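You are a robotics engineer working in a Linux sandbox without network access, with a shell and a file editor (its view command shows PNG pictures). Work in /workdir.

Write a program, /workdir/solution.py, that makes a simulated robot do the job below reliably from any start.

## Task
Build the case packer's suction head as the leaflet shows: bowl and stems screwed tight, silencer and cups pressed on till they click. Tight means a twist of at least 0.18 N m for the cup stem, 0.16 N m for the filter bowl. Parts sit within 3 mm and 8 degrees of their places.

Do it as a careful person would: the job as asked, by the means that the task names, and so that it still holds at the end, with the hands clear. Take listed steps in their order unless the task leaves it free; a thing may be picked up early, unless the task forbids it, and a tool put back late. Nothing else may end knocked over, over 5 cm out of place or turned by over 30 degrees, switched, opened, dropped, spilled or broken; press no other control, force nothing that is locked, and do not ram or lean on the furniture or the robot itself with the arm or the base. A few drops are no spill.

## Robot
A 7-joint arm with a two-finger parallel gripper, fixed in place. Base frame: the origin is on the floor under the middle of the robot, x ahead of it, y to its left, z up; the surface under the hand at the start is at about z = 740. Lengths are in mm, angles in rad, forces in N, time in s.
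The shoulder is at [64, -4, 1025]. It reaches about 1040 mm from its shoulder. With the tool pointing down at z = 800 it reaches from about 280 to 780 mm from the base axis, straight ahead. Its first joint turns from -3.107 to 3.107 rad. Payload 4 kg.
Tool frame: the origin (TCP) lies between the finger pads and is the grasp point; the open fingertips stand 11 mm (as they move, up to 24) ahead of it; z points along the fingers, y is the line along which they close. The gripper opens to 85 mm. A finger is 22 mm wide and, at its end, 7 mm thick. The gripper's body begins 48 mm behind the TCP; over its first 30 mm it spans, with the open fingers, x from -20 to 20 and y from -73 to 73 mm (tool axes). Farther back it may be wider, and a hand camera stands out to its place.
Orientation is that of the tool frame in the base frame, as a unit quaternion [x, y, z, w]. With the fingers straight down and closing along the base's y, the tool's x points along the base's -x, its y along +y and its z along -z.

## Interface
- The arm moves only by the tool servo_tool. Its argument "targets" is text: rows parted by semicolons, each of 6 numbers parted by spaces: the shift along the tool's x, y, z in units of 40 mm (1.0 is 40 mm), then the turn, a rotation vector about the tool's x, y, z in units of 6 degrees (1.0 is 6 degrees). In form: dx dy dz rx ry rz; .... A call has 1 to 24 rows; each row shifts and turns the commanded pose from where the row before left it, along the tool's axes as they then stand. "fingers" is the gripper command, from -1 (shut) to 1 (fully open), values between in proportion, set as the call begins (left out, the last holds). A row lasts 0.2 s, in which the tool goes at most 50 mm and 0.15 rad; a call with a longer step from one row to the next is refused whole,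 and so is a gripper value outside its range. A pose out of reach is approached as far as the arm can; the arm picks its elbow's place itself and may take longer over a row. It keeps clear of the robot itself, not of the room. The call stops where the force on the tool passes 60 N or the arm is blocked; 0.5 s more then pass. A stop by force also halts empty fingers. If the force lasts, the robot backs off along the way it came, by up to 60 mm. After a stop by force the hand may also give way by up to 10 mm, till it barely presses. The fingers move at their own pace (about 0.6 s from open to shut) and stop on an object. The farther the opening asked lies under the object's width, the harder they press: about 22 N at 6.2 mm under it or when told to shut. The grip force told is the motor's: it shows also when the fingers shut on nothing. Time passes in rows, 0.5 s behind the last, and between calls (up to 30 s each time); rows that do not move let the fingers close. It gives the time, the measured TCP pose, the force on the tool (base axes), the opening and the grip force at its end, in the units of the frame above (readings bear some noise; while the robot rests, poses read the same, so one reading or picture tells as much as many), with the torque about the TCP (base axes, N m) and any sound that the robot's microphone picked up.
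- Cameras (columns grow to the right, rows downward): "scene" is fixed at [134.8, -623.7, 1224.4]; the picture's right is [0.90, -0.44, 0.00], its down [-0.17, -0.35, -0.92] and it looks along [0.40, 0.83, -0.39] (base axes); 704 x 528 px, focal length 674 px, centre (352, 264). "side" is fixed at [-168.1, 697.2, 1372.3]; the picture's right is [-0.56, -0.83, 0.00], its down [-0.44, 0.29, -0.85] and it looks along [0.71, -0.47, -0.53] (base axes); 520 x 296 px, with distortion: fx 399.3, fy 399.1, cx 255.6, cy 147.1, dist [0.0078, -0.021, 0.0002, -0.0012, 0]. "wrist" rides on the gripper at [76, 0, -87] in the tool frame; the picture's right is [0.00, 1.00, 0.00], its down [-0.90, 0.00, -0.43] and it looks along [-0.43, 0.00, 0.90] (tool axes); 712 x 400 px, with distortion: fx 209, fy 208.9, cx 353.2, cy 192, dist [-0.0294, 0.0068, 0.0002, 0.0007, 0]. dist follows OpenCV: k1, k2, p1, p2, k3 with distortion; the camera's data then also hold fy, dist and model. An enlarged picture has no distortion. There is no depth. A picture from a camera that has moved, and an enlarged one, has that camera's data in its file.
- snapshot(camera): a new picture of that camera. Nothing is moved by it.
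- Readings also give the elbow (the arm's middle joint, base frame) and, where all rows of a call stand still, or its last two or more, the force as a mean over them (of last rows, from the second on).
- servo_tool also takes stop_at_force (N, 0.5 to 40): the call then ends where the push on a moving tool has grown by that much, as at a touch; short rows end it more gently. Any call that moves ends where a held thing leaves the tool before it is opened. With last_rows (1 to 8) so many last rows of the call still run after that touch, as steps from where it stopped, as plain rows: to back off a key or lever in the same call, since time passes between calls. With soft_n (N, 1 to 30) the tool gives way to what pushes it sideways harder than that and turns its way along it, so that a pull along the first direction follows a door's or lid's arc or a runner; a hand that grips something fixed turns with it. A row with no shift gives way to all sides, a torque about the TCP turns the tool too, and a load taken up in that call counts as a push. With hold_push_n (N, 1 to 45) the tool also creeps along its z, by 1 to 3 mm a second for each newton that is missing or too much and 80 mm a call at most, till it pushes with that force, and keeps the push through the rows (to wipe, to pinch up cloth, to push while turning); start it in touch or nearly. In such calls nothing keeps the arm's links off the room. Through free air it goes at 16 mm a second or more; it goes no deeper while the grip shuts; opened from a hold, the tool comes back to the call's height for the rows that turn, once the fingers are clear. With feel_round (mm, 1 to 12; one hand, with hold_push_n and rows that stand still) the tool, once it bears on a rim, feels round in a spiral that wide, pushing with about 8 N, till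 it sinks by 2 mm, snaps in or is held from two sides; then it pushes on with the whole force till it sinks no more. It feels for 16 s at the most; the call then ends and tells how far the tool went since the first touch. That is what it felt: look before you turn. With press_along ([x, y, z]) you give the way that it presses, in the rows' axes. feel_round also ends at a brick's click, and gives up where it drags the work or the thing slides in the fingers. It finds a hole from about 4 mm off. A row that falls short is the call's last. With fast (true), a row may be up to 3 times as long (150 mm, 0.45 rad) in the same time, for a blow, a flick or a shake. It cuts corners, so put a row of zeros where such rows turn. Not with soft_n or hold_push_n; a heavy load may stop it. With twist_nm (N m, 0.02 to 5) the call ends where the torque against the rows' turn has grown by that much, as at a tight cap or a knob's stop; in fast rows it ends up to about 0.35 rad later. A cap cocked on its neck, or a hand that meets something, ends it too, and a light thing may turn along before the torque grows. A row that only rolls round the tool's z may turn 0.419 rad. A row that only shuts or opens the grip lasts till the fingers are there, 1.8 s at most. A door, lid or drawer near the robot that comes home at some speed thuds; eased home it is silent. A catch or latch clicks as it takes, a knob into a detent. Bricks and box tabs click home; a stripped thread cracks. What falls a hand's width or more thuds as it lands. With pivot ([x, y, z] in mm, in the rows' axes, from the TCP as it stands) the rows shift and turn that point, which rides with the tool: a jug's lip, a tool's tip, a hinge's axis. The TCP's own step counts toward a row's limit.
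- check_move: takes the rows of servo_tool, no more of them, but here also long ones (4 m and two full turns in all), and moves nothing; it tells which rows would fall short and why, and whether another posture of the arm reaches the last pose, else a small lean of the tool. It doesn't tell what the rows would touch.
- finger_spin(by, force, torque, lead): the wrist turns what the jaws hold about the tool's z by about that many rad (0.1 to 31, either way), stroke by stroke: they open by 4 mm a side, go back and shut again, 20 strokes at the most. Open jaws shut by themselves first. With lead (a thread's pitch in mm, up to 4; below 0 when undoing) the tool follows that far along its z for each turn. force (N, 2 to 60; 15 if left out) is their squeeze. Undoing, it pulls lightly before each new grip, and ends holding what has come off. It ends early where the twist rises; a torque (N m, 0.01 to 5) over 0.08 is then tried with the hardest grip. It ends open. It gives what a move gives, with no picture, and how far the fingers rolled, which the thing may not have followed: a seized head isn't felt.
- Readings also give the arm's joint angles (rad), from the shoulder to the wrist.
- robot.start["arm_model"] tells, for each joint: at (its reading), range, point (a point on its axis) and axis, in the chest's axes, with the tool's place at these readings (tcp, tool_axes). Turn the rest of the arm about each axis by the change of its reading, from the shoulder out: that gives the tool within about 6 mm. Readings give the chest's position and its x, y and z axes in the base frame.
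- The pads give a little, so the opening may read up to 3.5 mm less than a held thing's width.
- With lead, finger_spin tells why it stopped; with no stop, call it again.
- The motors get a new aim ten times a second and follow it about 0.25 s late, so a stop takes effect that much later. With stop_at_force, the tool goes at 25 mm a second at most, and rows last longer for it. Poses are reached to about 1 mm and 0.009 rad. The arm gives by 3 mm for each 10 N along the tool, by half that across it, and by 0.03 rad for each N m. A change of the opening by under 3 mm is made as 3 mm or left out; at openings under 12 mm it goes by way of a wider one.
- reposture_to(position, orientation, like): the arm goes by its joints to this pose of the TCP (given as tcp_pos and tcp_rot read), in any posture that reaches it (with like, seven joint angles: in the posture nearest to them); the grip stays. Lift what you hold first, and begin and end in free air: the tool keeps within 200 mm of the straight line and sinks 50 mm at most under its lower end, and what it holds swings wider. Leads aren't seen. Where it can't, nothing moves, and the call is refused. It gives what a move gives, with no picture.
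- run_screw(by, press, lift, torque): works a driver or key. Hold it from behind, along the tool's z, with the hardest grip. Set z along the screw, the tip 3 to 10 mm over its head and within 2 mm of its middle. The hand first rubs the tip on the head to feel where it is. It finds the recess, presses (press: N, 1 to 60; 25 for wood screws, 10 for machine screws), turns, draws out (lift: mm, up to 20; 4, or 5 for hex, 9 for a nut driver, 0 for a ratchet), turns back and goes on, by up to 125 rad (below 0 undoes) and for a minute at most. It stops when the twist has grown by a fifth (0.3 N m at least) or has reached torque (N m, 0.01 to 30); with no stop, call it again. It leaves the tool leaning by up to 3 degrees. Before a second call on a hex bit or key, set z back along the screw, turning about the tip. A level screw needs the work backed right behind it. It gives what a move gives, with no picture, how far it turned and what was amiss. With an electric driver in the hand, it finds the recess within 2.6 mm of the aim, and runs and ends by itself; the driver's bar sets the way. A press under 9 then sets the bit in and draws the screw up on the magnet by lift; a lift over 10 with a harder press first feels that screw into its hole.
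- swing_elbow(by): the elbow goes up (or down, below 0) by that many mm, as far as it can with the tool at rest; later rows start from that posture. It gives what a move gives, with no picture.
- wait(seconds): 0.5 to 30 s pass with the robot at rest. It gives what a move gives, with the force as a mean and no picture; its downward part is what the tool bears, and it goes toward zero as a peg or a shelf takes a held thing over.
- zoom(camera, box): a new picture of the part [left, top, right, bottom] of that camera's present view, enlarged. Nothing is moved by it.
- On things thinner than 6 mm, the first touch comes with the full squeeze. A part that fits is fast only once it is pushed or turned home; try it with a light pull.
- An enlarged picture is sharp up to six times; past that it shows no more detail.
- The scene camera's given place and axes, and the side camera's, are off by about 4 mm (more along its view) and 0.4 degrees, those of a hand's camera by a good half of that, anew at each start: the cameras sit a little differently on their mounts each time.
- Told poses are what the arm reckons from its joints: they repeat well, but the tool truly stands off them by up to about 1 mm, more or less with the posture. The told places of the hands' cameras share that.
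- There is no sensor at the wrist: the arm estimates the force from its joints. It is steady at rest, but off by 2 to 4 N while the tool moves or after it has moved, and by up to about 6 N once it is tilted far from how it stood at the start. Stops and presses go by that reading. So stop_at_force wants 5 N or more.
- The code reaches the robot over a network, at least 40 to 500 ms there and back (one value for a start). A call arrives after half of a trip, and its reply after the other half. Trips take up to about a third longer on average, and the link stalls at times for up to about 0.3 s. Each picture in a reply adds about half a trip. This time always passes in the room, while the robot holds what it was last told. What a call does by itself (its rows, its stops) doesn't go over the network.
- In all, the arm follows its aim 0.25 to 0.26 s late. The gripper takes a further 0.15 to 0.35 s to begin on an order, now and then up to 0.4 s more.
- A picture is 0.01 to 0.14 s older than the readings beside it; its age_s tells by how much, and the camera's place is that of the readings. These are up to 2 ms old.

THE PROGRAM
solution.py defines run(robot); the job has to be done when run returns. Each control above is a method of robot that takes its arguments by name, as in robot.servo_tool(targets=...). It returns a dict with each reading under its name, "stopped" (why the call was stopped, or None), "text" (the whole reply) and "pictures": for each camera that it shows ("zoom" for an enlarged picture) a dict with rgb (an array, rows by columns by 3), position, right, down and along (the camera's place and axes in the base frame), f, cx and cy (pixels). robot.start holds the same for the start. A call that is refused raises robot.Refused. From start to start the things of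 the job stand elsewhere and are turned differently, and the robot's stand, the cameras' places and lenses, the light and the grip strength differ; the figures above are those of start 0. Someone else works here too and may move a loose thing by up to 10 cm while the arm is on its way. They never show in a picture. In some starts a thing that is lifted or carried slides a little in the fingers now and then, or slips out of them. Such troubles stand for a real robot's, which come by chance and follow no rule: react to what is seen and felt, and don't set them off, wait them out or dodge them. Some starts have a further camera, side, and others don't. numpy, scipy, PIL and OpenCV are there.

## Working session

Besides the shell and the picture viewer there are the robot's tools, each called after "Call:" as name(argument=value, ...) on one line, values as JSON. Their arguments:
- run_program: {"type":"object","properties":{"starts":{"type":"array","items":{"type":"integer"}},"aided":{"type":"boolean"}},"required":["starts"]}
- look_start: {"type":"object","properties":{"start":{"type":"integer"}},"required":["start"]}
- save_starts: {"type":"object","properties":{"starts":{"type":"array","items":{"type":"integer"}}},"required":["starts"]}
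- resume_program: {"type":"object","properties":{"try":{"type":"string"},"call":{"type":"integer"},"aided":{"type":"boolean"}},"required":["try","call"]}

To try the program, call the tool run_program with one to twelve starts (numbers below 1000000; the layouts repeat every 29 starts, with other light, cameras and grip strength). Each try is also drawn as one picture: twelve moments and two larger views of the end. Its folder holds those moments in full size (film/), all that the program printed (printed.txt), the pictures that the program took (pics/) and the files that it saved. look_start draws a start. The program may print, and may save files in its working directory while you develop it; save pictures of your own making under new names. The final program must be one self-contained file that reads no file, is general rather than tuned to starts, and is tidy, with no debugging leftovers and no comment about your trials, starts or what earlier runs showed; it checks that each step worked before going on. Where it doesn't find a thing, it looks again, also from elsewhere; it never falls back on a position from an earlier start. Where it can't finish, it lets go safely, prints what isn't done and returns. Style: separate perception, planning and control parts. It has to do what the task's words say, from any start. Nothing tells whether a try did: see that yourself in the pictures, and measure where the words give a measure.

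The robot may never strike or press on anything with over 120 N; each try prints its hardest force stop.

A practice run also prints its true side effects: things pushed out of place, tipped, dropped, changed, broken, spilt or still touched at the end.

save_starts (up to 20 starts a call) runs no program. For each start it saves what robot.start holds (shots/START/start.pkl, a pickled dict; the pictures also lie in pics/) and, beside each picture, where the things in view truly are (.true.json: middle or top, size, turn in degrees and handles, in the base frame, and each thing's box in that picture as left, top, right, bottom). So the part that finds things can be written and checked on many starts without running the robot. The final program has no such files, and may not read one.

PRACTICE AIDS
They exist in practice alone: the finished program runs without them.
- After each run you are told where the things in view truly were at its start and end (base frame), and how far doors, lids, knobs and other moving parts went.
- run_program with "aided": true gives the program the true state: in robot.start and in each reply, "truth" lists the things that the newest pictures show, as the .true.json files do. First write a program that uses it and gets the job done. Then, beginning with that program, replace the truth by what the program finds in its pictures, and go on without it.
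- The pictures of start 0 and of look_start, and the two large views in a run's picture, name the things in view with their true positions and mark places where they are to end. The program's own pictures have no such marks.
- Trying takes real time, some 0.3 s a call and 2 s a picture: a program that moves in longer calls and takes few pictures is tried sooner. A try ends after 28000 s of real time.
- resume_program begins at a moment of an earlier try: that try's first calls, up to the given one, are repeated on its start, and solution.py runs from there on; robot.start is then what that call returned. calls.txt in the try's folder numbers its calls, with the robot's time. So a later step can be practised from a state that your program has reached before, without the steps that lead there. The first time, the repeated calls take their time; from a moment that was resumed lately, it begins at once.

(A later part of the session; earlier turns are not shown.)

```bash
cd /workdir; wc -l dev/src/*.py; cat dev/dbg.py
```

```text
    96 dev/src/a_geom.py
   273 dev/src/b_model.py
    83 dev/src/c_view.py
   215 dev/src/d_edges.py
   215 dev/src/e_detect.py
   168 dev/src/f_room.py
   478 dev/src/g_plan.py
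   192 dev/src/h_arm.py
   477 dev/src/i_job.py
  2197 total

# ---------------- development only ----------------
import pickle, time, traceback
_L=open('log.txt','w'); _PICS=[]; _T0=time.time(); _N=[0]
np.set_printoptions(precision=2,suppress=True,linewidth=200)
def note(*a): print(*a,file=_L); _L.flush()
def _brief(r):
    t=r['text'].split('\n')
    s=' | '.join(l[:150] for l in t if not l.startswith(('elbow','chest','joints allow','tcp_rot','mean','picture','truth')))
    for x,y in (('contact_force','F'),('wrist_torque','T'),('tcp_pos: ',''),('grip_width','w'),('grasp_force','g'),('clock: ',''),('joint angles','q')): s=s.replace(x,y)
    return s
_call=Arm.call
def _logged(self,tool,**k):
    import inspect
    who='<'.join(f.function for f in inspect.stack(0)[1:7] if f.function not in('run_rows','follow','_w','work_through','run','mount','_v','look_at','look','<module>','_run_code','feel_along','<genexpr>','<lambda>'))
    _N[0]+=1
    try: r=_call(self,tool,**k)
    except Setback as e: note(_N[0],tool,who,'REFUSED',e); raise
    if 'tcp_pos' in r: self.reply=r
    a={x:(round(y,2) if isinstance(y,float) else y) for x,y in k.items() if x not in('targets','camera','like','orientation','position')}
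    if 'targets' in k: a['n']=k['targets'].count(';')+1
    if tool in('zoom','snapshot'):
        pic=dict(next(iter(r['pictures'].values()))); pic['rgb']=cv2.imencode('.png',pic['rgb'])[1]
        _PICS.append(dict(name=who,pic=pic,p=self.pose.p,R=self.R,w=self.opening,mount=self.mount.copy(),bias=self.camera_bias,truth=r.get('truth'),fits=[],n=_N[0]))
        note(_N[0],tool,who,'pic',len(_PICS)-1,r.get('heard') or '')
    else: note(_N[0],tool[:5],who,a,_brief(r))
    return r
Arm.call=_logged
_fit=fit_part
def fit_part(view,part,freedoms,hidden):
    f=_fit(view,part,freedoms,hidden)
    d=f.part.middle-part.middle
    note('   fit',part.kind.name,len(freedoms),'at',f.part.middle,'d_tool',view.pose.R.T@d,'turn %.1f match %.2f seen %.2f'%(np.degrees(np.arccos(np.clip(f.part.axis@part.axis,-1,1))),f.match,f.seen))
    _PICS[-1]['fits'].append((part.kind.name,len(freedoms),part.middle,part.axis,f.part.middle,f.part.axis,f.match))
    return f
def _wrap(owner,name,show):
    g=getattr(owner,name) if owner else globals()[name]
    def _w(*a,**k):
        t=time.time(); r=g(*a,**k); note('  ',name,show(r,*a),'(%.1fs)'%(time.time()-t)); return r
    setattr(owner,name,_w) if owner else globals().__setitem__(name,_w)
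_pt=lambda p:'%s %s %s'%(p.kind.name.split()[-1],p.middle.round(),'up' if p.upright else 'yaw%.0f'%np.degrees(p.yaw) if p.lies else 'INV')
_wrap(None,'adjust_plate',lambda r,*a:(r[0].xy,round(np.degrees(r[0].yaw),2),r[1] if len(a[0])>1 else '',round(r[2],2)))
_wrap(None,'site_offset',lambda r,*a:r)
_wrap(Job,'update_parts',lambda r,s,*a:'; '.join(map(_pt,s.room.loose)))
_wrap(Job,'choose',lambda k,*a:'%s roll %.0f tilt %.0f lean %.0f end %d slack %d aside %d'%(_pt(k.part),np.degrees(roll_of(k.grasp)),np.degrees(k.tilt),np.degrees(k.lean),k.endwise,k.slack,k.aside))
_wrap(Job,'measure_held',lambda r,s,*a:'%s held %s %s'%(r,s.held.middle,s.held.axis))
_wrap(Job,'examine',lambda r,s,st,*a:r and 'rise %.1f'%(r.foot[2]-PLATE_Z-st.seat))
_wrap(None,'find_on_plate',lambda r,*a:r and _pt(r))
_wrap(Job,'lower',lambda r,s,*a:'foot %.1f'%s.foot_height())
_wrap(Job,'nudge',lambda r,s,*a:r)
_wrap(Job,'work_through',lambda r,s,st:'DONE %s %s t=%.0f real=%.0f'%(st.kind.name,st.site,s.arm.reply['clock'],time.time()-_T0))
_print=print
def print(*a,**k):
    if 'file' not in k: note('## call',_N[0],*a); a=('[%d]'%_N[0],)+a
    _print(*a,**k)
def run(robot):
    if 'wrist' not in robot.start.get('pictures',{}) or robot.start.get('clock',1)>0:
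        r=robot.wait(seconds=1.0); r['pictures']=robot.snapshot(camera='wrist')['pictures']; robot.start=r
    job=Job(robot)
    try: (globals().get('experiment') or Job.run)(job)
    except Exception: print(traceback.format_exc()[-900:])
    finally:
        pickle.dump(_PICS,open('pics.pkl','wb'))
        if job.room: pickle.dump(dict(plate=(job.room.plate.xy,job.room.plate.yaw),mount=job.arm.mount,furniture=[(b.middle,b.R,b.half) for b in job.room.furniture],table=job.room.table),open('room.pkl','wb'))
        _print('real %.0f s, cpu %.0f s'%(time.time()-_T0,time.process_time()))
```

```bash
cd /workdir; cat dev/src/c_view.py dev/src/e_detect.py dev/src/f_room.py
```

```text
# ======================================================================================
# Perception
# ======================================================================================


class View:
    """A picture of the wrist camera as a pinhole view, with the hand that stands in it."""

    def __init__(self, picture, pose, opening, mount=np.zeros(6)):
        self.K = np.array([[picture["f"], 0, picture["cx"]],
                           [0, picture.get("fy", picture["f"]), picture["cy"]], [0, 0, 1.0]])
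        self.rgb = np.asarray(picture["rgb"], np.uint8)
        self.valid = np.ones(self.rgb.shape[:2], bool)
        if picture.get("dist") is not None:
            self.rgb, covered = (cv2.undistort(image, self.K, np.array(picture["dist"], float))
                                 for image in (self.rgb, 255 * self.valid.view(np.uint8)))
            self.valid = covered == 255
        self.told = (np.array(picture["position"], float),
                     np.stack([picture[axis] for axis in ("right", "down", "along")], 1).astype(float))
        self.pose, self.opening = pose, opening
        self.size = np.array(self.rgb.shape[1::-1])
        self.tone = cv2.GaussianBlur(np.sqrt(self.rgb.astype(np.float32)), (0, 0), 0.8)
        self.remount(mount)

    def remount(self, mount):
        """Corrects the told camera by a shift (mm) and a turn (mrad) in its own axes."""
        origin, axes = self.told
        self.origin, self.axes = origin + axes @ mount[:3], axes @ rot(mount[3:] / 1000)

    def narrowed(self, factor):
        """The view in which a part looks as it does when the fingers squash it by that factor."""
        view = copy(self)
        view.K = self.K @ np.diag([factor, 1.0, 1.0])
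        return view

    def project(self, points):
        local = (points - self.origin) @ self.axes
        return local[..., :2] / np.maximum(local[..., 2:], 3.0) * self.K[[0, 1], [0, 1]] + self.K[:2, 2]

    def rays(self, pixels):
        flat = (np.asarray(pixels, float) - self.K[:2, 2]) / self.K[[0, 1], [0, 1]]
        return np.concatenate([flat, np.ones_like(flat[..., :1])], -1) @ self.axes.T

    def on_level(self, pixels, z):
        rays = self.rays(pixels)
        return self.origin + rays * (z - self.origin[2]) / np.minimum(rays[..., 2:], -1e-3)

    def scale(self, point):
        """Pixels per mm at that point."""
        return self.K[1, 1] / max((point - self.origin) @ self.axes[:, 2], 3.0)

    def inside(self, pixels, border=2):
        within = (pixels >= border) & (pixels < self.size - 1 - border)
        return within[..., 0] & within[..., 1]

    def fill(self, mask, points, value=1, corner=(0, 0)):
        """Paints the convex hull of the points."""
        pixels = np.clip(self.project(points) - corner, -2e4, 2e4).astype(np.float32)
        cv2.fillConvexPoly(mask, np.round(cv2.convexHull(pixels) * 16).astype(np.int32), value, cv2.LINE_8, 4)

    def hidden(self, things=(), margin=0.5):
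        """Mask of what the hand and these boxes or parts cover."""
        mask = np.zeros(self.size[::-1], np.uint8)
        for box in finger_boxes(self.opening):
            self.fill(mask, box.out_of(self.pose).corners(margin))
        for thing in things:
            if isinstance(thing, Box):
                self.fill(mask, thing.corners(margin))
            else:
                grown = [(h + margin * np.sign(h - 0.1), r + margin) for h, r in thing.kind.profile]
                circles = thing.circles(grown, 24)
                for pair in zip(circles, circles[1:]):
                    self.fill(mask, np.vstack(pair))
        return mask > 0

    def lookup(self, image, pixels, smooth=True):
        pixels = np.asarray(pixels, np.float32)
        flat = pixels.reshape(-1, pixels.shape[-2], 2)
        values = cv2.remap(image, flat, None, cv2.INTER_LINEAR if smooth else cv2.INTER_NEAREST,
                           borderMode=cv2.BORDER_REPLICATE)
        return values.reshape(pixels.shape[:-1] + image.shape[2:])


def ramp(value, low, high):
    return np.clip((value - low) / (high - low), 0.0, 1.0)


def local_median(image, gain, window):
    coded = np.clip(image * gain + 128.5, 0, 255).astype(np.uint8)
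    return (cv2.medianBlur(coded, window).astype(np.float32) - 128) / gain


class Colours:
    """How much each pixel looks like the table or like one of the kit's colours, from 0 to 1."""

    def __init__(self, view):
        r, g, b = cv2.split(np.log(cv2.GaussianBlur(view.rgb.astype(np.float32), (0, 0), 0.7) + 4))
        warm, cool, light = r - (g + b) / 2, b - g, g
        hand, fingers = view.hidden(margin=2.5) | ~view.valid, view.hidden(margin=-3.0) & view.valid
        neutral = np.median(warm[fingers]), np.median(cool[fingers])
        tinted = ~hand & (warm < neutral[0] - 0.14) & (np.abs(cool - neutral[1]) < 0.22)
        warm, cool, light = (x - np.median(x[tinted] if tinted.any() else x) for x in (warm, cool, light))
        plain = (np.abs(warm) < 0.27) & (np.abs(cool) < 0.14) & ~hand
        self.table = (1 - ramp(warm, 0.12, 0.2)) * plain
        window = min(2 * int(75 * view.scale(view.on_level(view.size / 2, TABLE_Z))) + 1, 151)
        warm, cool, light = (x - local_median(x * plain, gain, window)
                             for x, gain in ((warm, 200), (cool, 200), (light, 70)))
        red = ramp(warm, 0.55, 0.85) * ramp(cool, -0.5, -0.3)
        brass = ramp(-cool, 0.25, 0.42) * (1 - red)
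        blue = ramp(cool, 0.15, 0.3) * ramp(-warm, 0.05, 0.25)
        uncoloured = 1 - np.maximum.reduce([red, brass, blue])
        grey = ramp(warm, 0.08, 0.2) * uncoloured
        self.share = {
            "red": red, "brass": brass, "blue": blue, "grey": grey,
            "pale": grey * ramp(light, -0.5, -0.1),
            "dark": np.maximum(ramp(-light, 0.8, 1.2), grey * ramp(-light, 0.2, 0.6)) * uncoloured,
            "clear": ramp(warm, 0.05, 0.13) * (1 - ramp(warm, 0.35, 0.55)) * (1 - 0.4 * ramp(light, 0.2, 0.5)) * uncoloured}
        self.something = np.maximum.reduce(list(self.share.values()))
        self.hand = hand


@dataclass
class Sighting:
    part: Part
    quality: float      # mean evidence over the part's silhouette, up to 1
    gain: float         # summed evidence
    patch: np.ndarray   # the silhouette
    window: tuple       # where the patch lies in the padded picture


FAMILIES = (("red", (RING,)), ("brass", (STEM,)), ("blue", (CUP,)),
            ("something", (BOWL, ELEMENT, SILENCER, STRAINER)))
PADDING = 100


@lru_cache(maxsize=None)
def templates(kind):
    """The ways a part can rest at level 0: the part, how much its evidence counts, its colour bands."""
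    standing = Part.standing(kind, np.zeros(3))
    usually_lies = kind in (STEM, SILENCER)
    poses = [(standing, 0.92 if usually_lies else 1.0)]
    if not kind.reversible:
        poses.append((Part(kind, standing.middle, -UP), 0.85))
    poses += [(Part.lying(kind, (0.0, 0.0), yaw, 0.0), 1.0 if usually_lies else 0.85)
              for yaw in np.arange(0, np.pi if kind.reversible else 2 * np.pi, np.pi / 9)]
    limits = [top for top, _ in kind.colours]
    nodes = sorted(list(kind.profile) + [(h, float(kind.radius_at(h))) for h in limits[:-1]
                                         if h not in dict(kind.profile)], key=lambda node: node[0])
    slices = [(i, 1 + int(np.searchsorted(limits, (nodes[i][0] + nodes[i + 1][0]) / 2)))
              for i in range(len(nodes) - 1) if nodes[i + 1][0] > nodes[i][0]]
    return [(part, weight, part.circles(nodes, 14) - part.middle, slices) for part, weight in poses]


def best_sighting(view, evidence, kinds, blob):
    """The part and pose that explain most of what is left of a blob."""
    left, top, width, height = blob
    centre = np.array([left + width // 2, top + height // 2])
    ray, best = view.rays(centre), None
    for kind in kinds:
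        for rest, weight, circles, slices in templates(kind):
            z = TABLE_Z + rest.middle[2]
            pixels = view.project(view.origin + ray * (z - view.origin[2]) / ray[2] + circles) - centre
            reach = int(np.abs(pixels).max()) + 5
            if reach > PADDING:
                continue
            pixels = ((pixels + reach) * 16).astype(np.int32)
            patch = np.zeros((2 * reach + 1,) * 2, np.uint8)
            for i, band in slices if rest.axis @ ray < 0 else slices[::-1]:
                cv2.fillConvexPoly(patch, cv2.convexHull(pixels[i:i + 2].reshape(-1, 2)), band, cv2.LINE_8, 4)
            row, column = top - reach + PADDING, left - reach + PADDING
            window = np.s_[row:row + height + 2 * reach, column:column + width + 2 * reach]
            gain = sum(cv2.matchTemplate(evidence[colour][window], (patch == i + 1).astype(np.float32), cv2.TM_CCORR)
                       for i, (_, colour) in enumerate(kind.colours))
            _, peak, _, (du, dv) = cv2.minMaxLoc(gain)
            if best is None or peak * weight > best.gain:
                best = Sighting(replace(rest, middle=view.on_level((left + du, top + dv), z)),
                                peak / np.count_nonzero(patch), peak * weight, patch > 0,
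                                np.s_[row + dv:row + dv + len(patch), column + du:column + du + len(patch)])
    return best


def detect(view, colours, hidden):
    """The parts that a wide view shows at rest on the table, outside the hidden pixels."""
    def padded(image, value):
        return np.pad(image.astype(np.float32), PADDING, constant_values=value)

    blind, unexplained = padded(hidden, 1.0), padded(np.where(hidden, 0.0, colours.something), 0.0)
    evidence = {name: padded(np.where(hidden, -0.1, 1.3 * share + 0.7 * colours.something - 1), -0.1)
                for name, share in colours.share.items()}
    left_over, found = unexplained[PADDING:-PADDING, PADDING:-PADDING], []
    for family, kinds in FAMILIES:
        share = colours.share.get(family, colours.something)
        _, labels, stats, _ = cv2.connectedComponentsWithStats((np.minimum(share, left_over) > 0.5).astype(np.uint8))
        for label, (left, top, width, height, _) in enumerate(stats[1:], 1):
            spot = view.on_level((left + width / 2, top + height / 2), TABLE_Z)
            box = np.s_[top:top + height, left:left + width]
            for _ in range(4 if well_seen(view, spot) else 0):
                area = np.count_nonzero((labels[box] == label) & (left_over[box] > 0.5)) / view.scale(spot) ** 2
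                likely = [kind for kind in kinds if 1.2 * kind.radius ** 2 < area < 14000]
                sighting = best_sighting(view, evidence, likely, (left, top, width, height))
                if sighting is None or sighting.quality < 0.25:
                    break
                near, around = (cv2.dilate(sighting.patch.view(np.uint8), np.ones((size, size), np.uint8)) > 0
                                for size in (5, 9))
                stands_out = family != "something" or unexplained[sighting.window][around & ~near].mean() < 0.4
                if stands_out and blind[sighting.window][sighting.patch].mean() < 0.3:
                    found.append(sighting)
                unexplained[sighting.window][near] = 0.0
                for image in evidence.values():
                    image[sighting.window][near] = np.minimum(image[sighting.window][near], -0.1)
    return found


def well_seen(view, point):
    """Whether the point is near and steep enough under the camera to tell parts by."""
    offset = point - view.origin
    return norm(offset[:2]) < min(-1.25 * offset[2], 430.0)


def merge_sightings(per_view, min_share=0.45):
    """The parts that most of the views that had their place in sight agree on."""
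    pool = sorted(((s, view) for view, _, found in per_view for s in found), key=lambda e: -worth(*e))
    parts = []
    while pool:
        anchor = pool[0][0].part
        near = [norm((s.part.middle - anchor.middle)[:2]) < max(anchor.kind.radius, 14) for s, _ in pool]
        group = [entry for entry, close in zip(pool, near) if close]
        pool = [entry for entry, close in zip(pool, near) if not close]
        alike = max(([e for e in group if same_rest(e[0].part, s.part)] for s, _ in group),
                    key=lambda entries: sum(worth(*e) for e in entries))
        part = replace(alike[0][0].part, middle=np.average([s.part.middle for s, _ in alike], 0,
                                                           [worth(*e) ** 2 for e in alike]))
        saw = {id(view) for _, view in group}
        missed = sum(id(view) not in saw and shows(view, hidden, part) for view, hidden, _ in per_view)
        if len(saw) >= min_share * (len(saw) + missed):
            parts.append((sum(worth(*e) for e in alike), part))
    return [part for _, part in sorted(parts, key=lambda entry: -entry[0])]


def worth(sighting, view):
    return sighting.quality * 400.0 / norm(sighting.part.middle - view.origin)


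def same_rest(a, b):
    along = a.axis @ b.axis
    return a.kind is b.kind and (abs(along) if a.kind.reversible else along) > 0.8


def shows(view, hidden, part):
    """Whether the whole part would be in plain sight."""
    return well_seen(view, part.middle) and in_sight(view, view.project(part.bounds(0.0)), hidden).all()


def loose_parts(looks, room):
    """The loose parts: as the views show them, and as they were known where the views don't."""
    per_view = []
    for view, colours in looks:
        hidden = colours.hand | view.hidden(room.fixed, 3.5)
        per_view.append((view, hidden, [s for s in detect(view, colours, hidden) if room.on_table(s.part.middle, 10)]))
    found = merge_sightings(per_view)
    return found + [part for part in room.loose
                    if not any(shows(view, hidden, part) for view, hidden, _ in per_view)
                    and all(norm(part.middle - new.middle) > 20 for new in found)]


def find_on_plate(views, room, kind):
    """A part of that kind that rests on the plate, told by its outline alone; or None."""
    masks = [view.hidden(room.plate.fittings + room.mounted, 1.0) for view in views]
    spots = [room.plate.point((x, y)) for x in np.arange(-100, 101, 20) for y in np.arange(-50, 51, 20)]
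    guesses = [guess for view, hidden in zip(views, masks) for guess in scan(view, kind, spots, 10.0, hidden)[:6]]
    best, best_match = None, 0.7
    for guess in guesses:
        fits = [fit_resting(view, guess, 4.0, hidden) for view, hidden in zip(views, masks)]
        fits = [fit for fit in fits if fit.seen > 0.4]
        part = replace(fits[0].part, middle=np.mean([fit.part.middle for fit in fits], 0)) if fits else guess
        match = sum(fit.match * fit.seen for fit in fits) / max(sum(fit.seen for fit in fits), 1.0)
        if match > best_match and max(norm(fit.part.middle - part.middle) for fit in fits) < 3.0:
            best, best_match = part, match
    return best


def scan(view, kind, spots, span, hidden):
    """The part's best pose round each spot that it could rest on, the best first."""
    edges, results = Edges(view, 0.8 * view.scale(spots[0])), []
    steps = np.arange(-span, span, 2.0)
    shifts = np.stack([*np.meshgrid(steps, steps), np.zeros((len(steps),) * 2)], -1).reshape(-1, 3)
    for spot in spots:
        options = []
        for rest, *_ in templates(kind):
            part = rest.shifted(spot)
            points, tangents, _ = (column[::3] for column in outline(part, view))
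            pixels, normals = view.project(points + shifts[:, None]), image_normals(view, points, tangents)[1]
            score = np.where(in_sight(view, pixels, hidden), edges.strength(pixels, normals), 0.1).mean(1)
            options.append((score.max(), part.shifted(shifts[np.argmax(score)])))
        results.append(max(options, key=lambda option: option[0]))
    return [part for _, part in sorted(results, key=lambda result: -result[0])]


MAP_CELL = 4.0
MAP_X, MAP_Y = np.arange(160.0, 1160.0, MAP_CELL), np.arange(-920.0, 920.0, MAP_CELL)


def free_map(looks, z):
    """For cells at that height: 1 where a view sees the table through them, -1 where none does, 0 out of sight."""
    cells = np.stack([*np.meshgrid(MAP_X, MAP_Y, indexing="ij"), np.full((len(MAP_X), len(MAP_Y)), z)], -1)
    free, seen = np.zeros(cells.shape[:2]), np.zeros(cells.shape[:2], bool)
    for view, colours in looks:
        pixels = view.project(cells)
        offset = cells - view.origin
        usable = in_sight(view, pixels, colours.hand) & (norm(offset[..., :2]) < -1.7 * offset[..., 2])
        free = np.maximum(free, usable * view.lookup(colours.table.astype(np.float32), pixels))
        seen |= usable
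    return ((2 * free - 1) * seen).astype(np.float32)


def best_placement(image, template, yaws, allowed):
    """Where and how turned a template, a function of its own (x, y), matches a map best."""
    offsets = np.arange(-64, 65) * MAP_CELL
    grid = np.stack(np.meshgrid(offsets, offsets, indexing="ij"), -1)
    results = []
    for yaw in yaws:
        kernel = template(*np.moveaxis(grid @ rot_z(yaw)[:2, :2], -1, 0)).astype(np.float32)
        score = np.where(allowed, cv2.filter2D(image, -1, kernel, borderType=cv2.BORDER_CONSTANT), -np.inf)
        i, j = np.unravel_index(np.argmax(score), score.shape)
        results.append((score[i, j], yaw, np.array([MAP_X[i], MAP_Y[j]])))
    return max(results, key=lambda result: result[0])


def weighed(inside, outside):
    return (outside / outside.sum() - inside / inside.sum()) / 2


def find_plate(looks):
    """The plate to a few mm, either way round, or None."""
    def template(x, y):
        beyond = np.maximum(np.abs(x) - PLATE_HALF[0], np.abs(y) - PLATE_HALF[1])
        return weighed((beyond < 0) & (beyond > -24), (beyond > 0) & (beyond < 24))

    within_reach = np.hypot(MAP_X[:, None], MAP_Y) < 850
    score, yaw, xy = best_placement(free_map(looks, PLATE_Z), template, np.radians(np.arange(0, 180, 3)), within_reach)
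    return Plate(xy, yaw) if score > 0.6 else None


def find_leaflet(ground, plate):
    """The leaning board and its stand as boxes."""
    def template(x, y):
        beyond = np.maximum(-x, np.abs(y) - LEAFLET_HALF_WIDTH)
        return weighed((beyond < 0) & (x < 28), (beyond > 0) & (beyond < 28) & (x < 28))

    off_plate = np.hypot(MAP_X[:, None] - plate.xy[0], MAP_Y - plate.xy[1])
    score, yaw, xy = best_placement(ground, template, np.radians(np.arange(-50, 51, 1.5)),
                                    (off_plate > 100) & (off_plate < 450))
    if score < 0.5:
        return []
    foot, lean = np.array([*xy, TABLE_Z]), rot_z(yaw) @ rot_y(LEAFLET_LEAN)
    half = np.array([30.0, LEAFLET_HALF_WIDTH + 4, LEAFLET_HEIGHT / np.cos(LEAFLET_LEAN) / 2])
    return [Box(foot + lean @ (half * (1, 0, 1) - (3, 0, 0)), lean, half),
            Box.level(xy + 110 * heading(yaw)[:2], yaw, (110, half[1]), TABLE_Z, TABLE_Z + 12),
            Box.level(xy + 150 * heading(yaw)[:2], yaw, (70, half[1]), TABLE_Z, TABLE_Z + 160)]


def find_clutter(ground, known):
    """Boxes round whatever else is large and stands on the table, and the table's outline."""
    top = cv2.morphologyEx((ground > 0.5).astype(np.uint8), cv2.MORPH_OPEN, np.ones((7, 7), np.uint8))
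    _, labels, stats, _ = cv2.connectedComponentsWithStats(top)
    hull = cv2.convexHull(cv2.findNonZero((labels == 1 + np.argmax(stats[1:, 4])).astype(np.uint8)))
    taken = cv2.morphologyEx((ground < 0.5).astype(np.uint8), cv2.MORPH_CLOSE, np.ones((5, 5), np.uint8))
    over_table = cv2.dilate(cv2.fillConvexPoly(np.zeros_like(top), hull, 1), np.ones((19, 19), np.uint8))
    taken &= over_table & (ground != 0)
    cells = np.stack([*np.meshgrid(MAP_X, MAP_Y, indexing="ij"), np.full(ground.shape, TABLE_Z + 5)], -1)
    for box in known:
        taken &= box.distance(cells) > 45
    bulk = cv2.morphologyEx(taken, cv2.MORPH_OPEN, np.ones((19, 19), np.uint8), borderValue=0)
    count, labels = cv2.connectedComponents(bulk)
    boxes = []
    for label in range(1, count):
        region = (cv2.dilate((labels == label).astype(np.uint8), np.ones((17, 17), np.uint8)) & taken) > 0
        xy, size, degrees = cv2.minAreaRect(cells[region][:, :2].astype(np.float32))
        boxes.append(Box.level(xy, np.radians(degrees), np.divide(size, 2) + 5, TABLE_Z, TABLE_Z + 100))
    return boxes, np.ascontiguousarray(cells[hull[:, 0, 1], hull[:, 0, 0], :2], np.float32)


def plate_outline(plate, view, fittings):
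    """Points and tangents of the fittings and of the plate's edges that stand against the table."""
    pieces = [outline(fitting, view)[:2] for fitting in fittings]
    eye = rot_z(-plate.yaw) @ (view.origin - plate.point((0.0, 0.0)))
    for axis in (0, 1):
        for side in (-1, 1):
            if side * eye[axis] < PLATE_HALF[axis]:
                edge = np.full((70, 3), -0.6)
                edge[:, axis] = side * PLATE_HALF[axis]
                edge[:, 1 - axis] = np.linspace(-1, 1, 70) * (PLATE_HALF[1 - axis] - 4)
                pieces.append((plate.point((0.0, 0.0)) + edge @ rot_z(plate.yaw).T,
                               np.tile(rot_z(plate.yaw)[:, 1 - axis], (70, 1))))
    return (np.vstack(column) for column in zip(*pieces))


def adjust_plate(views, plate, fittings, reaches, mount=None, covered=()):
    """Fits the plate to the edges in the views and, if a mount is given, the camera's mount too.

    Returns the plate, the mount and the share of the plate's outline that lies on edges.
    """
    edges = [Edges(view) for view in views]
    hidden = [view.hidden(covered, 2.5) for view in views]
    state = np.r_[np.zeros(3), np.zeros(6) if mount is None else mount]
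    stiffness = np.r_[0.05, 0.05, 0.05, np.full(6, 0.1 if mount is not None else 1e3)]
    base = plate.point((0.0, 0.0))

    def placed(points, x):
        return base + np.array([x[0], x[1], 0.0]) + (points - base) @ rot_z(x[2] / 100).T

    def current(x):
        if mount is not None:
            for view in views:
                view.remount(x[3:])
        return Plate(plate.xy + x[:2], plate.yaw + x[2] / 100)

    def misses(x):
        current(x)
        return np.concatenate([dot(view.project(placed(points, x)) - targets, normals) * weights
                               for view, points, targets, normals, weights in marks])

    for reach in reaches:
        now, marks = current(state), []
        bare = [f for f in now.fittings if f.kind in fittings and reach < 2.5]
        for view, finder, mask in zip(views, edges, hidden):
            points, tangents = plate_outline(now, view, bare)
            pixels, normals = image_normals(view, points, tangents)
            keep = in_sight(view, pixels, mask)
            if keep.sum() >= 20:
                scale = view.scale(points[keep].mean(0))
                offsets, strength = finder.nearest(pixels[keep], normals[keep], max(reach * scale, 1.5))
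                unmoved = base + (points[keep] - now.point((0.0, 0.0))) @ rot_z(state[2] / 100)
                marks.append((view, unmoved, pixels[keep] + offsets[:, None] * normals[keep], normals[keep],
                              (0.01 + strength ** 2) / scale))
        if not marks:
            return plate, mount, 0.0
        state = least_squares(lambda x: np.r_[misses(x), stiffness * x], state, loss="soft_l1", f_scale=0.1).x
    weights = np.concatenate([mark[4] * mark[0].scale(base) for mark in marks])
    return current(state), state[3:], np.mean((weights > 0.16) & (np.abs(misses(state)) < 0.5 * weights))


def collar_end_first(views, plate):
    """The plate turned so that its collar is where the views show one."""
    def match(candidate):
        collar = Part.standing(COLLAR, candidate.point(POST))
        return sum(fit_resting(view, collar, 2.0, view.hidden()).match for view in views)

    return max((plate, Plate(plate.xy, plate.yaw + np.pi)), key=match)


def site_offset(view, room, below, held):
    """How far a view shows the parts at a site to be from where they are thought to be."""
    mark = next((part for part in below if part.kind is STEM), below[-1])
    if mark.kind is not STEM:
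        plate, _, match = adjust_plate([view], room.plate, (STUD, COLLAR, PIN), (1.6, 1.0, 0.6),
                                       covered=[held] + room.mounted)
        site = rot_z(-room.plate.yaw) @ (mark.foot - room.plate.point((0.0, 0.0)))
        offset = plate.point(site[:2]) - room.plate.point(site[:2])
        if match > GOOD_MATCH and norm(offset) < 3.0:
            return offset
    fit = fit_resting(view, mark, 2.5, view.hidden([held] + below[below.index(mark) + 1:], 1.0))
    offset = fit.part.middle - mark.middle
    return offset if fit.match > FAIR_MATCH and norm(offset) < 3.0 else STILL
```

```bash
cd /workdir; cat dev/src/i_job.py
```

```text
# ======================================================================================
# The job
# ======================================================================================


@dataclass(frozen=True)
class Step:
    """One part to be mounted. Heights are those of its foot over the plate."""
    kind: Kind
    site: tuple
    entry: float        # where it first can meet what takes it
    rest: float         # where it comes to rest by itself
    seat: float         # where it ends
    pitch: float = 0.0  # of its thread
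    clicks: bool = False

    @property
    def play(self):
        """How far over its resting height the part still counts as being on."""
        return max(2.0, 0.3 * (self.entry - self.rest))


STEPS = ([Step(ELEMENT, POST, 20.0, 0.0, 0.0),
          Step(BOWL, POST, 8.0, 6.5, 0.6, pitch=2.0),
          Step(SILENCER, NIPPLE, 20.0, 6.5, 6.0, clicks=True)]
         + [Step(RING, stud, 18.0, 0.0, 0.0) for stud in STUDS]
         + [Step(STEM, stud, 18.0, 14.3, 8.0, pitch=1.5) for stud in STUDS]
         + [Step(STRAINER, stud, 58.0, 49.8, 49.8) for stud in STUDS]
         + [Step(CUP, stud, 58.0, 45.7, 44.5, clicks=True) for stud in STUDS])
TIGHTENING_TORQUES = (0.3, 0.3, 0.3, 0.3, 0.25, 0.25)
PRESSING_FORCES = (12.0, 22.0, 33.0)
TRIES_PER_STEP = 8


class Job:
    def __init__(self, robot):
        self.arm = Arm(robot)
        self.room = None
        self.held = None            # the part in the hand, in the tool's frame
        self.site_error = STILL     # where the present site was last seen, against the plate's model
        self.shunned = []
        self.done = []

    # ---- getting to know the table ---------------------------------------------------

    def survey(self):
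        """Finds the plate, the furniture and the parts, and calibrates the camera on the plate."""
        looks = self.overview(staggered=False)
        for staggered in (True, False):
            looks += self.overview(staggered)
            plate = find_plate(looks)
            if plate:
                ground = free_map(looks, TABLE_Z)
                leaflet = find_leaflet(ground, plate)
                clutter, table = find_clutter(ground, plate.boxes + leaflet)
                self.room = Room(plate, leaflet + clutter, table)
                if self.calibrate():
                    for view, _ in looks:
                        view.remount(self.arm.mount)
                    return self.update_parts(looks)
        raise Setback("the plate was not found")

    def overview(self, staggered):
        """Wide views from high over the table."""
        looks = []
        for pose in survey_poses(self.arm.pose, staggered):
            self.arm.follow(sweep(self.arm.pose, pose), fingers=1.0)
            view = self.arm.look()
            looks.append((view, Colours(view)))
        return looks

    def view_plate(self, poses):
        views = []
        for pose in poses:
            self.travel(pose, tolerance=10.0, opening=WIDE_OPEN)
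            views.append(self.arm.look_at(self.room.plate.slab.corners(14.0)))
        return views

    def calibrate(self):
        """Refines the plate's place and the camera's mount together; tells whether they fit."""
        views = self.view_plate(calibration_poses(self.room.plate))
        plate, mount, _ = adjust_plate(views, self.room.plate, (), (9, 6, 3, 1.5), self.arm.mount)
        plate = collar_end_first(views, plate)
        plate, mount, match = adjust_plate(views, plate, (STUD, COLLAR, PIN), (1.2, 0.8, 0.6), mount)
        if match > 0.5:
            self.room.plate, self.arm.mount = plate, mount
        return match > 0.5

    def update_parts(self, looks):
        self.room.loose = loose_parts(looks, self.room)

    def look_from(self, poses):
        looks = []
        for pose in poses:
            self.travel(pose, tolerance=10.0, opening=WIDE_OPEN)
            view = self.arm.look()
            looks.append((view, Colours(view)))
        self.update_parts(looks)

    def look_around(self, point):
        self.look_from(plan_looks(self.room, point))

    def search_plate(self, kind):
        """Looks for a part that has fallen on the plate."""
        part = find_on_plate(self.view_plate(calibration_poses(self.room.plate)[::2]), self.room, kind)
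        if part:
            self.room.add(part)

    def missing(self, kind):
        """How many more parts of that kind are needed than are known to lie about."""
        return kind.count - sum(thing.kind is kind for thing in self.done + self.room.loose)

    def choose(self, kind):
        """The easiest part of that kind and the way to take it; searches the table if there is none."""
        wanted = kind.count - sum(step.kind is kind for step in self.done)
        searches = [lambda: self.look_from(survey_poses(self.arm.pose, staggered=True)), self.shunned.clear,
                    lambda: self.search_plate(kind), lambda: self.look_from(survey_poses(self.arm.pose))]
        while True:
            parts = [part for part in self.room.loose if part.kind is kind]
            for candidates in (parts[:wanted], parts[wanted:]):
                pick = plan_fetch(self.room, candidates, self.arm.pose, self.shunned)
                if pick:
                    return pick
            if not searches:
                raise Failure(f"no {kind.name} was found within reach")
            searches.pop(0)()

    # ---- moving parts about ----------------------------------------------------------

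    def travel(self, goal, tolerance=3.0, opening=None):
        arm = self.arm
        options = {} if opening is None else {"fingers": finger_command(opening)}
        for last_try in (False, True):
            route = plan_route(self.room, arm.pose, goal, max(opening or 0.0, arm.opening), self.held)
            try:
                return arm.travel(route, tolerance, **options)
            except OutOfReach:
                if last_try:
                    self.shunned.append(goal)
                    raise
                arm.follow([within_reach(arm.pose.at_height(max(arm.p[2], 960.0)), 660.0)])
                arm.untwist()

    def fetch(self, kind):
        """Ends with a part of that kind upright in the hand, taken straight from above."""
        for _ in range(8):
            pick = self.close_in(self.choose(kind))
            if pick is None:
                continue
            steady = self.take(pick)
            if steady and pick.part.kind is kind and pick.ready_to_mount:
                return
            self.set_down(pick.lean)
        raise Setback(f"no {kind.name} could be taken")

    def close_in(self, pick):
        """Brings the hand before the part and looks; returns the pick for the part as it is, if that will do."""
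        room, part = self.room, pick.part
        self.travel(pick.standoff, opening=pick.opening)
        view = self.arm.look_at(part.bounds(11.0))
        seen = find_resting(view, part, view.hidden(room.in_front_of(part, view.origin), 1.5))
        room.remove(part)
        if seen is None:
            self.look_around(part.middle)
            if any(norm(other.middle - part.middle) < 6 for other in room.loose):
                self.shunned.append(pick.grasp)
            return None
        pick = adapted(room, pick, seen)
        if pick is None:
            room.add(seen)
        return pick

    def reach(self, pick):
        """Puts the open fingers round the part."""
        arm, grasp = self.arm, pick.grasp
        way_in = (grasp.p - arm.p) @ grasp.R[:, 2]
        if not arm.creep([grasp.backed(way_in - 3), grasp]):
            arm.follow([pick.standoff], 25.0)
            self.shunned.append(grasp)
            raise Setback("the fingers met something")

    def grasp(self, pick, lightly=False):
        """Closes the fingers on the part."""
        arm = self.arm
        self.reach(pick)
        if lightly:
            arm.grip_lightly(LIGHT_GRIP)
        else:
            arm.grip(0.0)
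        if not (arm.grips and -HANDLING[pick.part.kind].give < arm.opening - pick.width < 3.0):
            arm.release(pick.opening)
            arm.follow([pick.standoff], 25.0)
            raise Setback(f"the fingers did not close on the {pick.part.kind.name}")
        self.held, arm.holding = centred(pick.part.into(arm.pose), pick.endwise), True

    def take(self, pick):
        """Grips the part and lifts it; tells whether it sits in the fingers as it was gripped."""
        self.grasp(pick, lightly=pick.part.kind.soft and pick.ready_to_mount)
        self.arm.follow([pick.standoff], 25.0)
        return self.measure_held()

    def measure_held(self, view=None):
        """Updates how the part sits in the fingers; tells whether it has stayed in place."""
        view = view or self.arm.look_at(self.held.out_of(self.arm.pose).bounds(10.0))
        part, moved = fit_held(view, self.held.out_of(view.pose))
        self.held = part.into(view.pose)
        return not moved

    def hover(self, lean):
        """Brings the held part over a free spot of the table; returns the pose that rests it there."""
        arm = self.arm
        for _ in range(2):
            lean = squared_up(self.held, lean)
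            pose = plan_set_down(self.room, self.held, arm.opening, lean, arm.pose, self.shunned)
            if pose is None:
                raise Setback("there is no free spot on the table")
            self.travel(pose.shifted(30 * UP))
            if self.measure_held() or abs(squared_up(self.held, lean) - lean) < 0.05:
                break
        return pose.shifted((TABLE_Z - self.held.out_of(pose).bottom) * UP)

    def set_down(self, lean):
        """Rests the held part on the table and lets go; tries a second spot if it meets something early."""
        arm = self.arm
        if self.held.kind.soft:
            arm.grip(0.0)
        for last_try in (False, True):
            pose = self.hover(lean)
            arm.holding = False
            if arm.creep([pose.shifted(8 * UP)]):
                arm.feel_along([pose.shifted(-18 * UP)], step=1.2)
            elif not last_try and arm.grips:
                self.shunned.append(pose)
                arm.holding = True
                arm.follow([pose.shifted(60 * UP)], 25.0)
                continue
            return self.let_go()

    def let_go(self):
        """Opens the fingers on a part that rests and draws them clear of it."""
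        arm, held = self.arm, self.held
        self.held = None
        self.room.add(settled(held.out_of(arm.pose)))
        arm.release(max(arm.opening, 2 * held.kind.radius) + 12)
        arm.follow([arm.pose.backed(fingertip(arm.opening) - held.bounds(0.0)[:, 2].min() + 12)], 25.0)

    # ---- mounting --------------------------------------------------------------------

    def mount(self, step):
        """Takes a part to its place and makes it fast."""
        self.fetch(step.kind)
        pose = self.align(step)
        if step.kind.soft:
            self.slip_on(step, pose)
            if not self.finish(step, nudges=4):
                raise Setback(f"the {step.kind.name} did not go on")
        else:
            self.insert(step, pose)
            self.fasten(step)

    def fasten(self, step):
        if step.pitch:
            self.screw(step)
        elif step.clicks:
            self.click(step)
        self.confirm(step)

    def seated(self, step):
        return Part.standing(step.kind, self.room.plate.point(step.site, step.seat))

    def top_of_site(self, step):
        """The height over the plate of the highest thing at the step's site."""
        return max(part.top[2] for part in self.room.at_site(self.seated(step).foot)) - PLATE_Z

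    def mounting_pose(self, step, held):
        pose = plan_mount(self.room, self.seated(step), held, 2 * step.kind.radius + 10)
        if pose is None:
            raise Failure(f"the {step.kind.name}'s place is out of reach")
        return pose

    def align(self, step):
        """Holds the part over its place, measures both and returns the tool's pose for the seated part."""
        arm, room, seated = self.arm, self.room, self.seated(step)
        pose, below = self.mounting_pose(step, self.held), room.at_site(seated.foot)
        self.travel(pose.shifted((self.top_of_site(step) + 2 * step.kind.radius + 16 - step.seat) * UP))
        view = arm.look_at(np.vstack([self.held.out_of(arm.pose).bounds(6.0)] + [part.bounds(14.0) for part in below]))
        if not self.measure_held(view):
            raise Setback(f"the {step.kind.name} has moved in the fingers")
        self.site_error = site_offset(view, room, below, self.held.out_of(view.pose))
        return pose.shifted(seated.foot + self.site_error - self.held.out_of(pose).foot)

    def foot_height(self):
        return self.held.out_of(self.arm.pose).foot[2] - PLATE_Z

    def lower(self, step, pose, to):
        """Lowers the held part onto its site till it meets something or its foot is at that height."""
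        def at(height):
            return pose.shifted((height - step.seat) * UP)

        top = self.top_of_site(step)
        if self.arm.creep([at(top + 16), at(top + 8)]):
            self.arm.feel_along([at(top + 5), at(to)])

    def give_up_site(self, step):
        """Lifts the held part off its site again."""
        arm = self.arm
        arm.follow([arm.pose.shifted(max(self.top_of_site(step) + 15 - self.foot_height(), 10.0) * UP)], 4.0)
        return Setback(f"the {step.kind.name} did not go home")

    def insert(self, step, pose):
        """Lowers the held part until it rests where it should."""
        def is_on():
            return self.foot_height() < step.rest + step.play

        arm = self.arm
        self.lower(step, pose, step.rest - 2.0)
        if not is_on() and self.foot_height() < self.top_of_site(step) + 3:
            arm.press(8.0, 1.0, feel_round=3.0)
            if not is_on():
                arm.feel_along([arm.pose.at_height(pose.p[2] + step.rest - 2.0 - step.seat)])
        if not is_on():
            raise self.give_up_site(step)

    def slip_on(self, step, pose):
        """Sets a lightly held part on what takes it, the fingers sliding along it if it sticks, and lets it sink."""
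        self.arm.holding = False
        self.lower(step, pose, step.rest)
        if self.foot_height() > step.entry + 1.5:
            self.arm.holding = True
            raise self.give_up_site(step)
        self.held = None
        self.arm.release(2 * step.kind.radius + 3)
        self.arm.wait(1.0)

    def screw(self, step):
        """Turns the part until the twist has risen to the torque."""
        arm, yaw = self.arm, self.arm.pose.yaw
        self.held = None
        tight = any(arm.spin(step.pitch, torque) for torque in TIGHTENING_TORQUES)
        arm.unwind(yaw)
        if not tight:
            raise Setback(f"the {step.kind.name} did not come tight")

    def click(self, step):
        """Presses the part on until it clicks."""
        arm = self.arm
        for force in PRESSING_FORCES:
            if not arm.latched:
                arm.press(force, 1.6, soft_n=2.0)
        if not arm.latched:
            if step.kind.soft:
                arm.grip(LIGHT_GRIP - 2)
            raise self.give_up_site(step)

    def examine(self, step, rise):
        """The step's part as it stands on its site, up to `rise` over its seat; None if it is not there."""
        seated = self.seated(step).shifted(self.site_error)
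        view = self.arm.look_at(np.vstack([seated.bounds(8.0), seated.shifted(rise * UP).bounds(8.0)]))
        fit = fit_on_site(view, seated, rise, view.hidden(margin=1.5))
        return fit.part if fit.match > GOOD_MATCH and norm((fit.part.middle - seated.middle)[:2]) < 4.5 else None

    def is_down(self, step, part):
        return part is not None and part.foot[2] - PLATE_Z < step.seat + (2.0 if step.pitch else 4.0)

    def confirm(self, step):
        """Lets go, draws back and looks whether the part sits at its place."""
        arm = self.arm
        self.held = None
        arm.release(2 * step.kind.radius + 9)
        arm.follow([arm.pose.at_height(self.seated(step).top[2] + 45)], 25.0)
        if not self.is_down(step, self.examine(step, 8.0)):
            raise Setback(f"the {step.kind.name} is not at its place")

    # ---- going on with a part that has been let go -----------------------------------

    def revisit(self, step, nudges):
        """Looks at the step's site with the empty hand; returns the part that stands there, if any."""
        seated, rise = self.seated(step), self.top_of_site(step) - step.seat
        pose = self.mounting_pose(step, seated.into(Pick(seated, 0.0, 0.0, 0.0).grasp))
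        self.travel(pose.at_height(seated.top[2] + rise + 45), opening=2 * step.kind.radius + 20)
        part = self.examine(step, rise)
        while nudges and not self.is_on(step, part) and self.nudge(step):
            part, nudges = self.examine(step, rise), nudges - 1
        return part

    def is_on(self, step, part):
        return part is not None and part.foot[2] - PLATE_Z < step.rest + step.play

    def nudge(self, step):
        """Closes the fingers loosely round the site from another side, which rights a part that hangs there crooked."""
        arm = self.arm
        resting = self.seated(step).shifted(self.site_error + (step.rest - step.seat) * UP)
        pick = plan_nudge(self.room, resting, arm.pose.yaw)
        if pick is None:
            return False
        above = pick.grasp.at_height(arm.p[2])
        self.travel(above, opening=pick.opening)
        if arm.creep([pick.grasp]):
            arm.grip(2 * step.kind.radius + 1.5)
            arm.wait(0.5)
            arm.grip(2 * step.kind.radius + 20)
        arm.follow([above], 25.0)
        return True

    def finish(self, step, nudges):
        """Makes fast what stands on the step's site; tells whether the right part was there."""
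        part = self.revisit(step, nudges)
        if not self.is_on(step, part):
            if part is not None:
                self.room.add(part)
            return False
        if step.pitch or (step.clicks and not self.arm.latched):
            seated = self.seated(step).shifted(self.site_error)
            resting = seated.shifted((part.foot[2] - seated.foot[2]) * UP)
            self.grasp(Pick(resting, self.arm.pose.yaw, 0.0, 0.0, slack=14.0))
            self.fasten(step)
        return True

    def resume(self, step):
        """After a setback: empties the hand, finds out where the part is and goes on from there."""
        arm, room, place = self.arm, self.room, self.arm.p
        arm.wait(2.0)
        lost = not (arm.holding and arm.grips)
        if lost:
            self.held, arm.holding = None, False
        else:
            self.set_down(0.0)
        at_plate, at_site = room.plate.covers(place, 60.0), norm((place - self.seated(step).foot)[:2]) < 25
        if at_plate and self.finish(step, nudges=2 if at_site and (lost or step.kind.soft) else 0):
            return
        if lost:
            self.look_around(place)
            if at_plate and self.missing(step.kind) > 0:
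                self.search_plate(step.kind)
        self.mount(step)

    # ---- the whole job ---------------------------------------------------------------

    def work_through(self, step):
        self.arm.sounds.clear()
        self.site_error = STILL
        for attempt in [self.mount] + [self.resume] * (TRIES_PER_STEP - 1):
            try:
                attempt(step)
            except Setback as setback:
                print(f"Setback: {setback}.")
            else:
                self.room.mounted.append(self.seated(step))
                self.done.append(step)
                return
        raise Failure(f"the {step.kind.name} could not be mounted")

    def run(self):
        try:
            self.survey()
            for step in STEPS:
                self.work_through(step)
        except (Setback, Failure) as reason:
            print(f"Stopped: {reason}.")
        self.withdraw()
        undone = [step.kind.name for step in STEPS[len(self.done):]]
        print("Not mounted: " + ", ".join(undone) + "." if undone else "The suction head is built.")

    def withdraw(self):
        """Puts down what is held and takes the hand away."""
        try:
            if self.arm.holding and self.arm.grips:
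                self.set_down(0.0)
            self.arm.holding = False
            self.arm.follow([self.arm.pose.at_height(max(self.arm.p[2], 940.0))])
            self.arm.follow([within_reach(self.arm.pose.at_height(1000.0), 560.0)])
        except Setback as setback:
            print(f"While withdrawing: {setback}.")


def run(robot):
    Job(robot).run()
```

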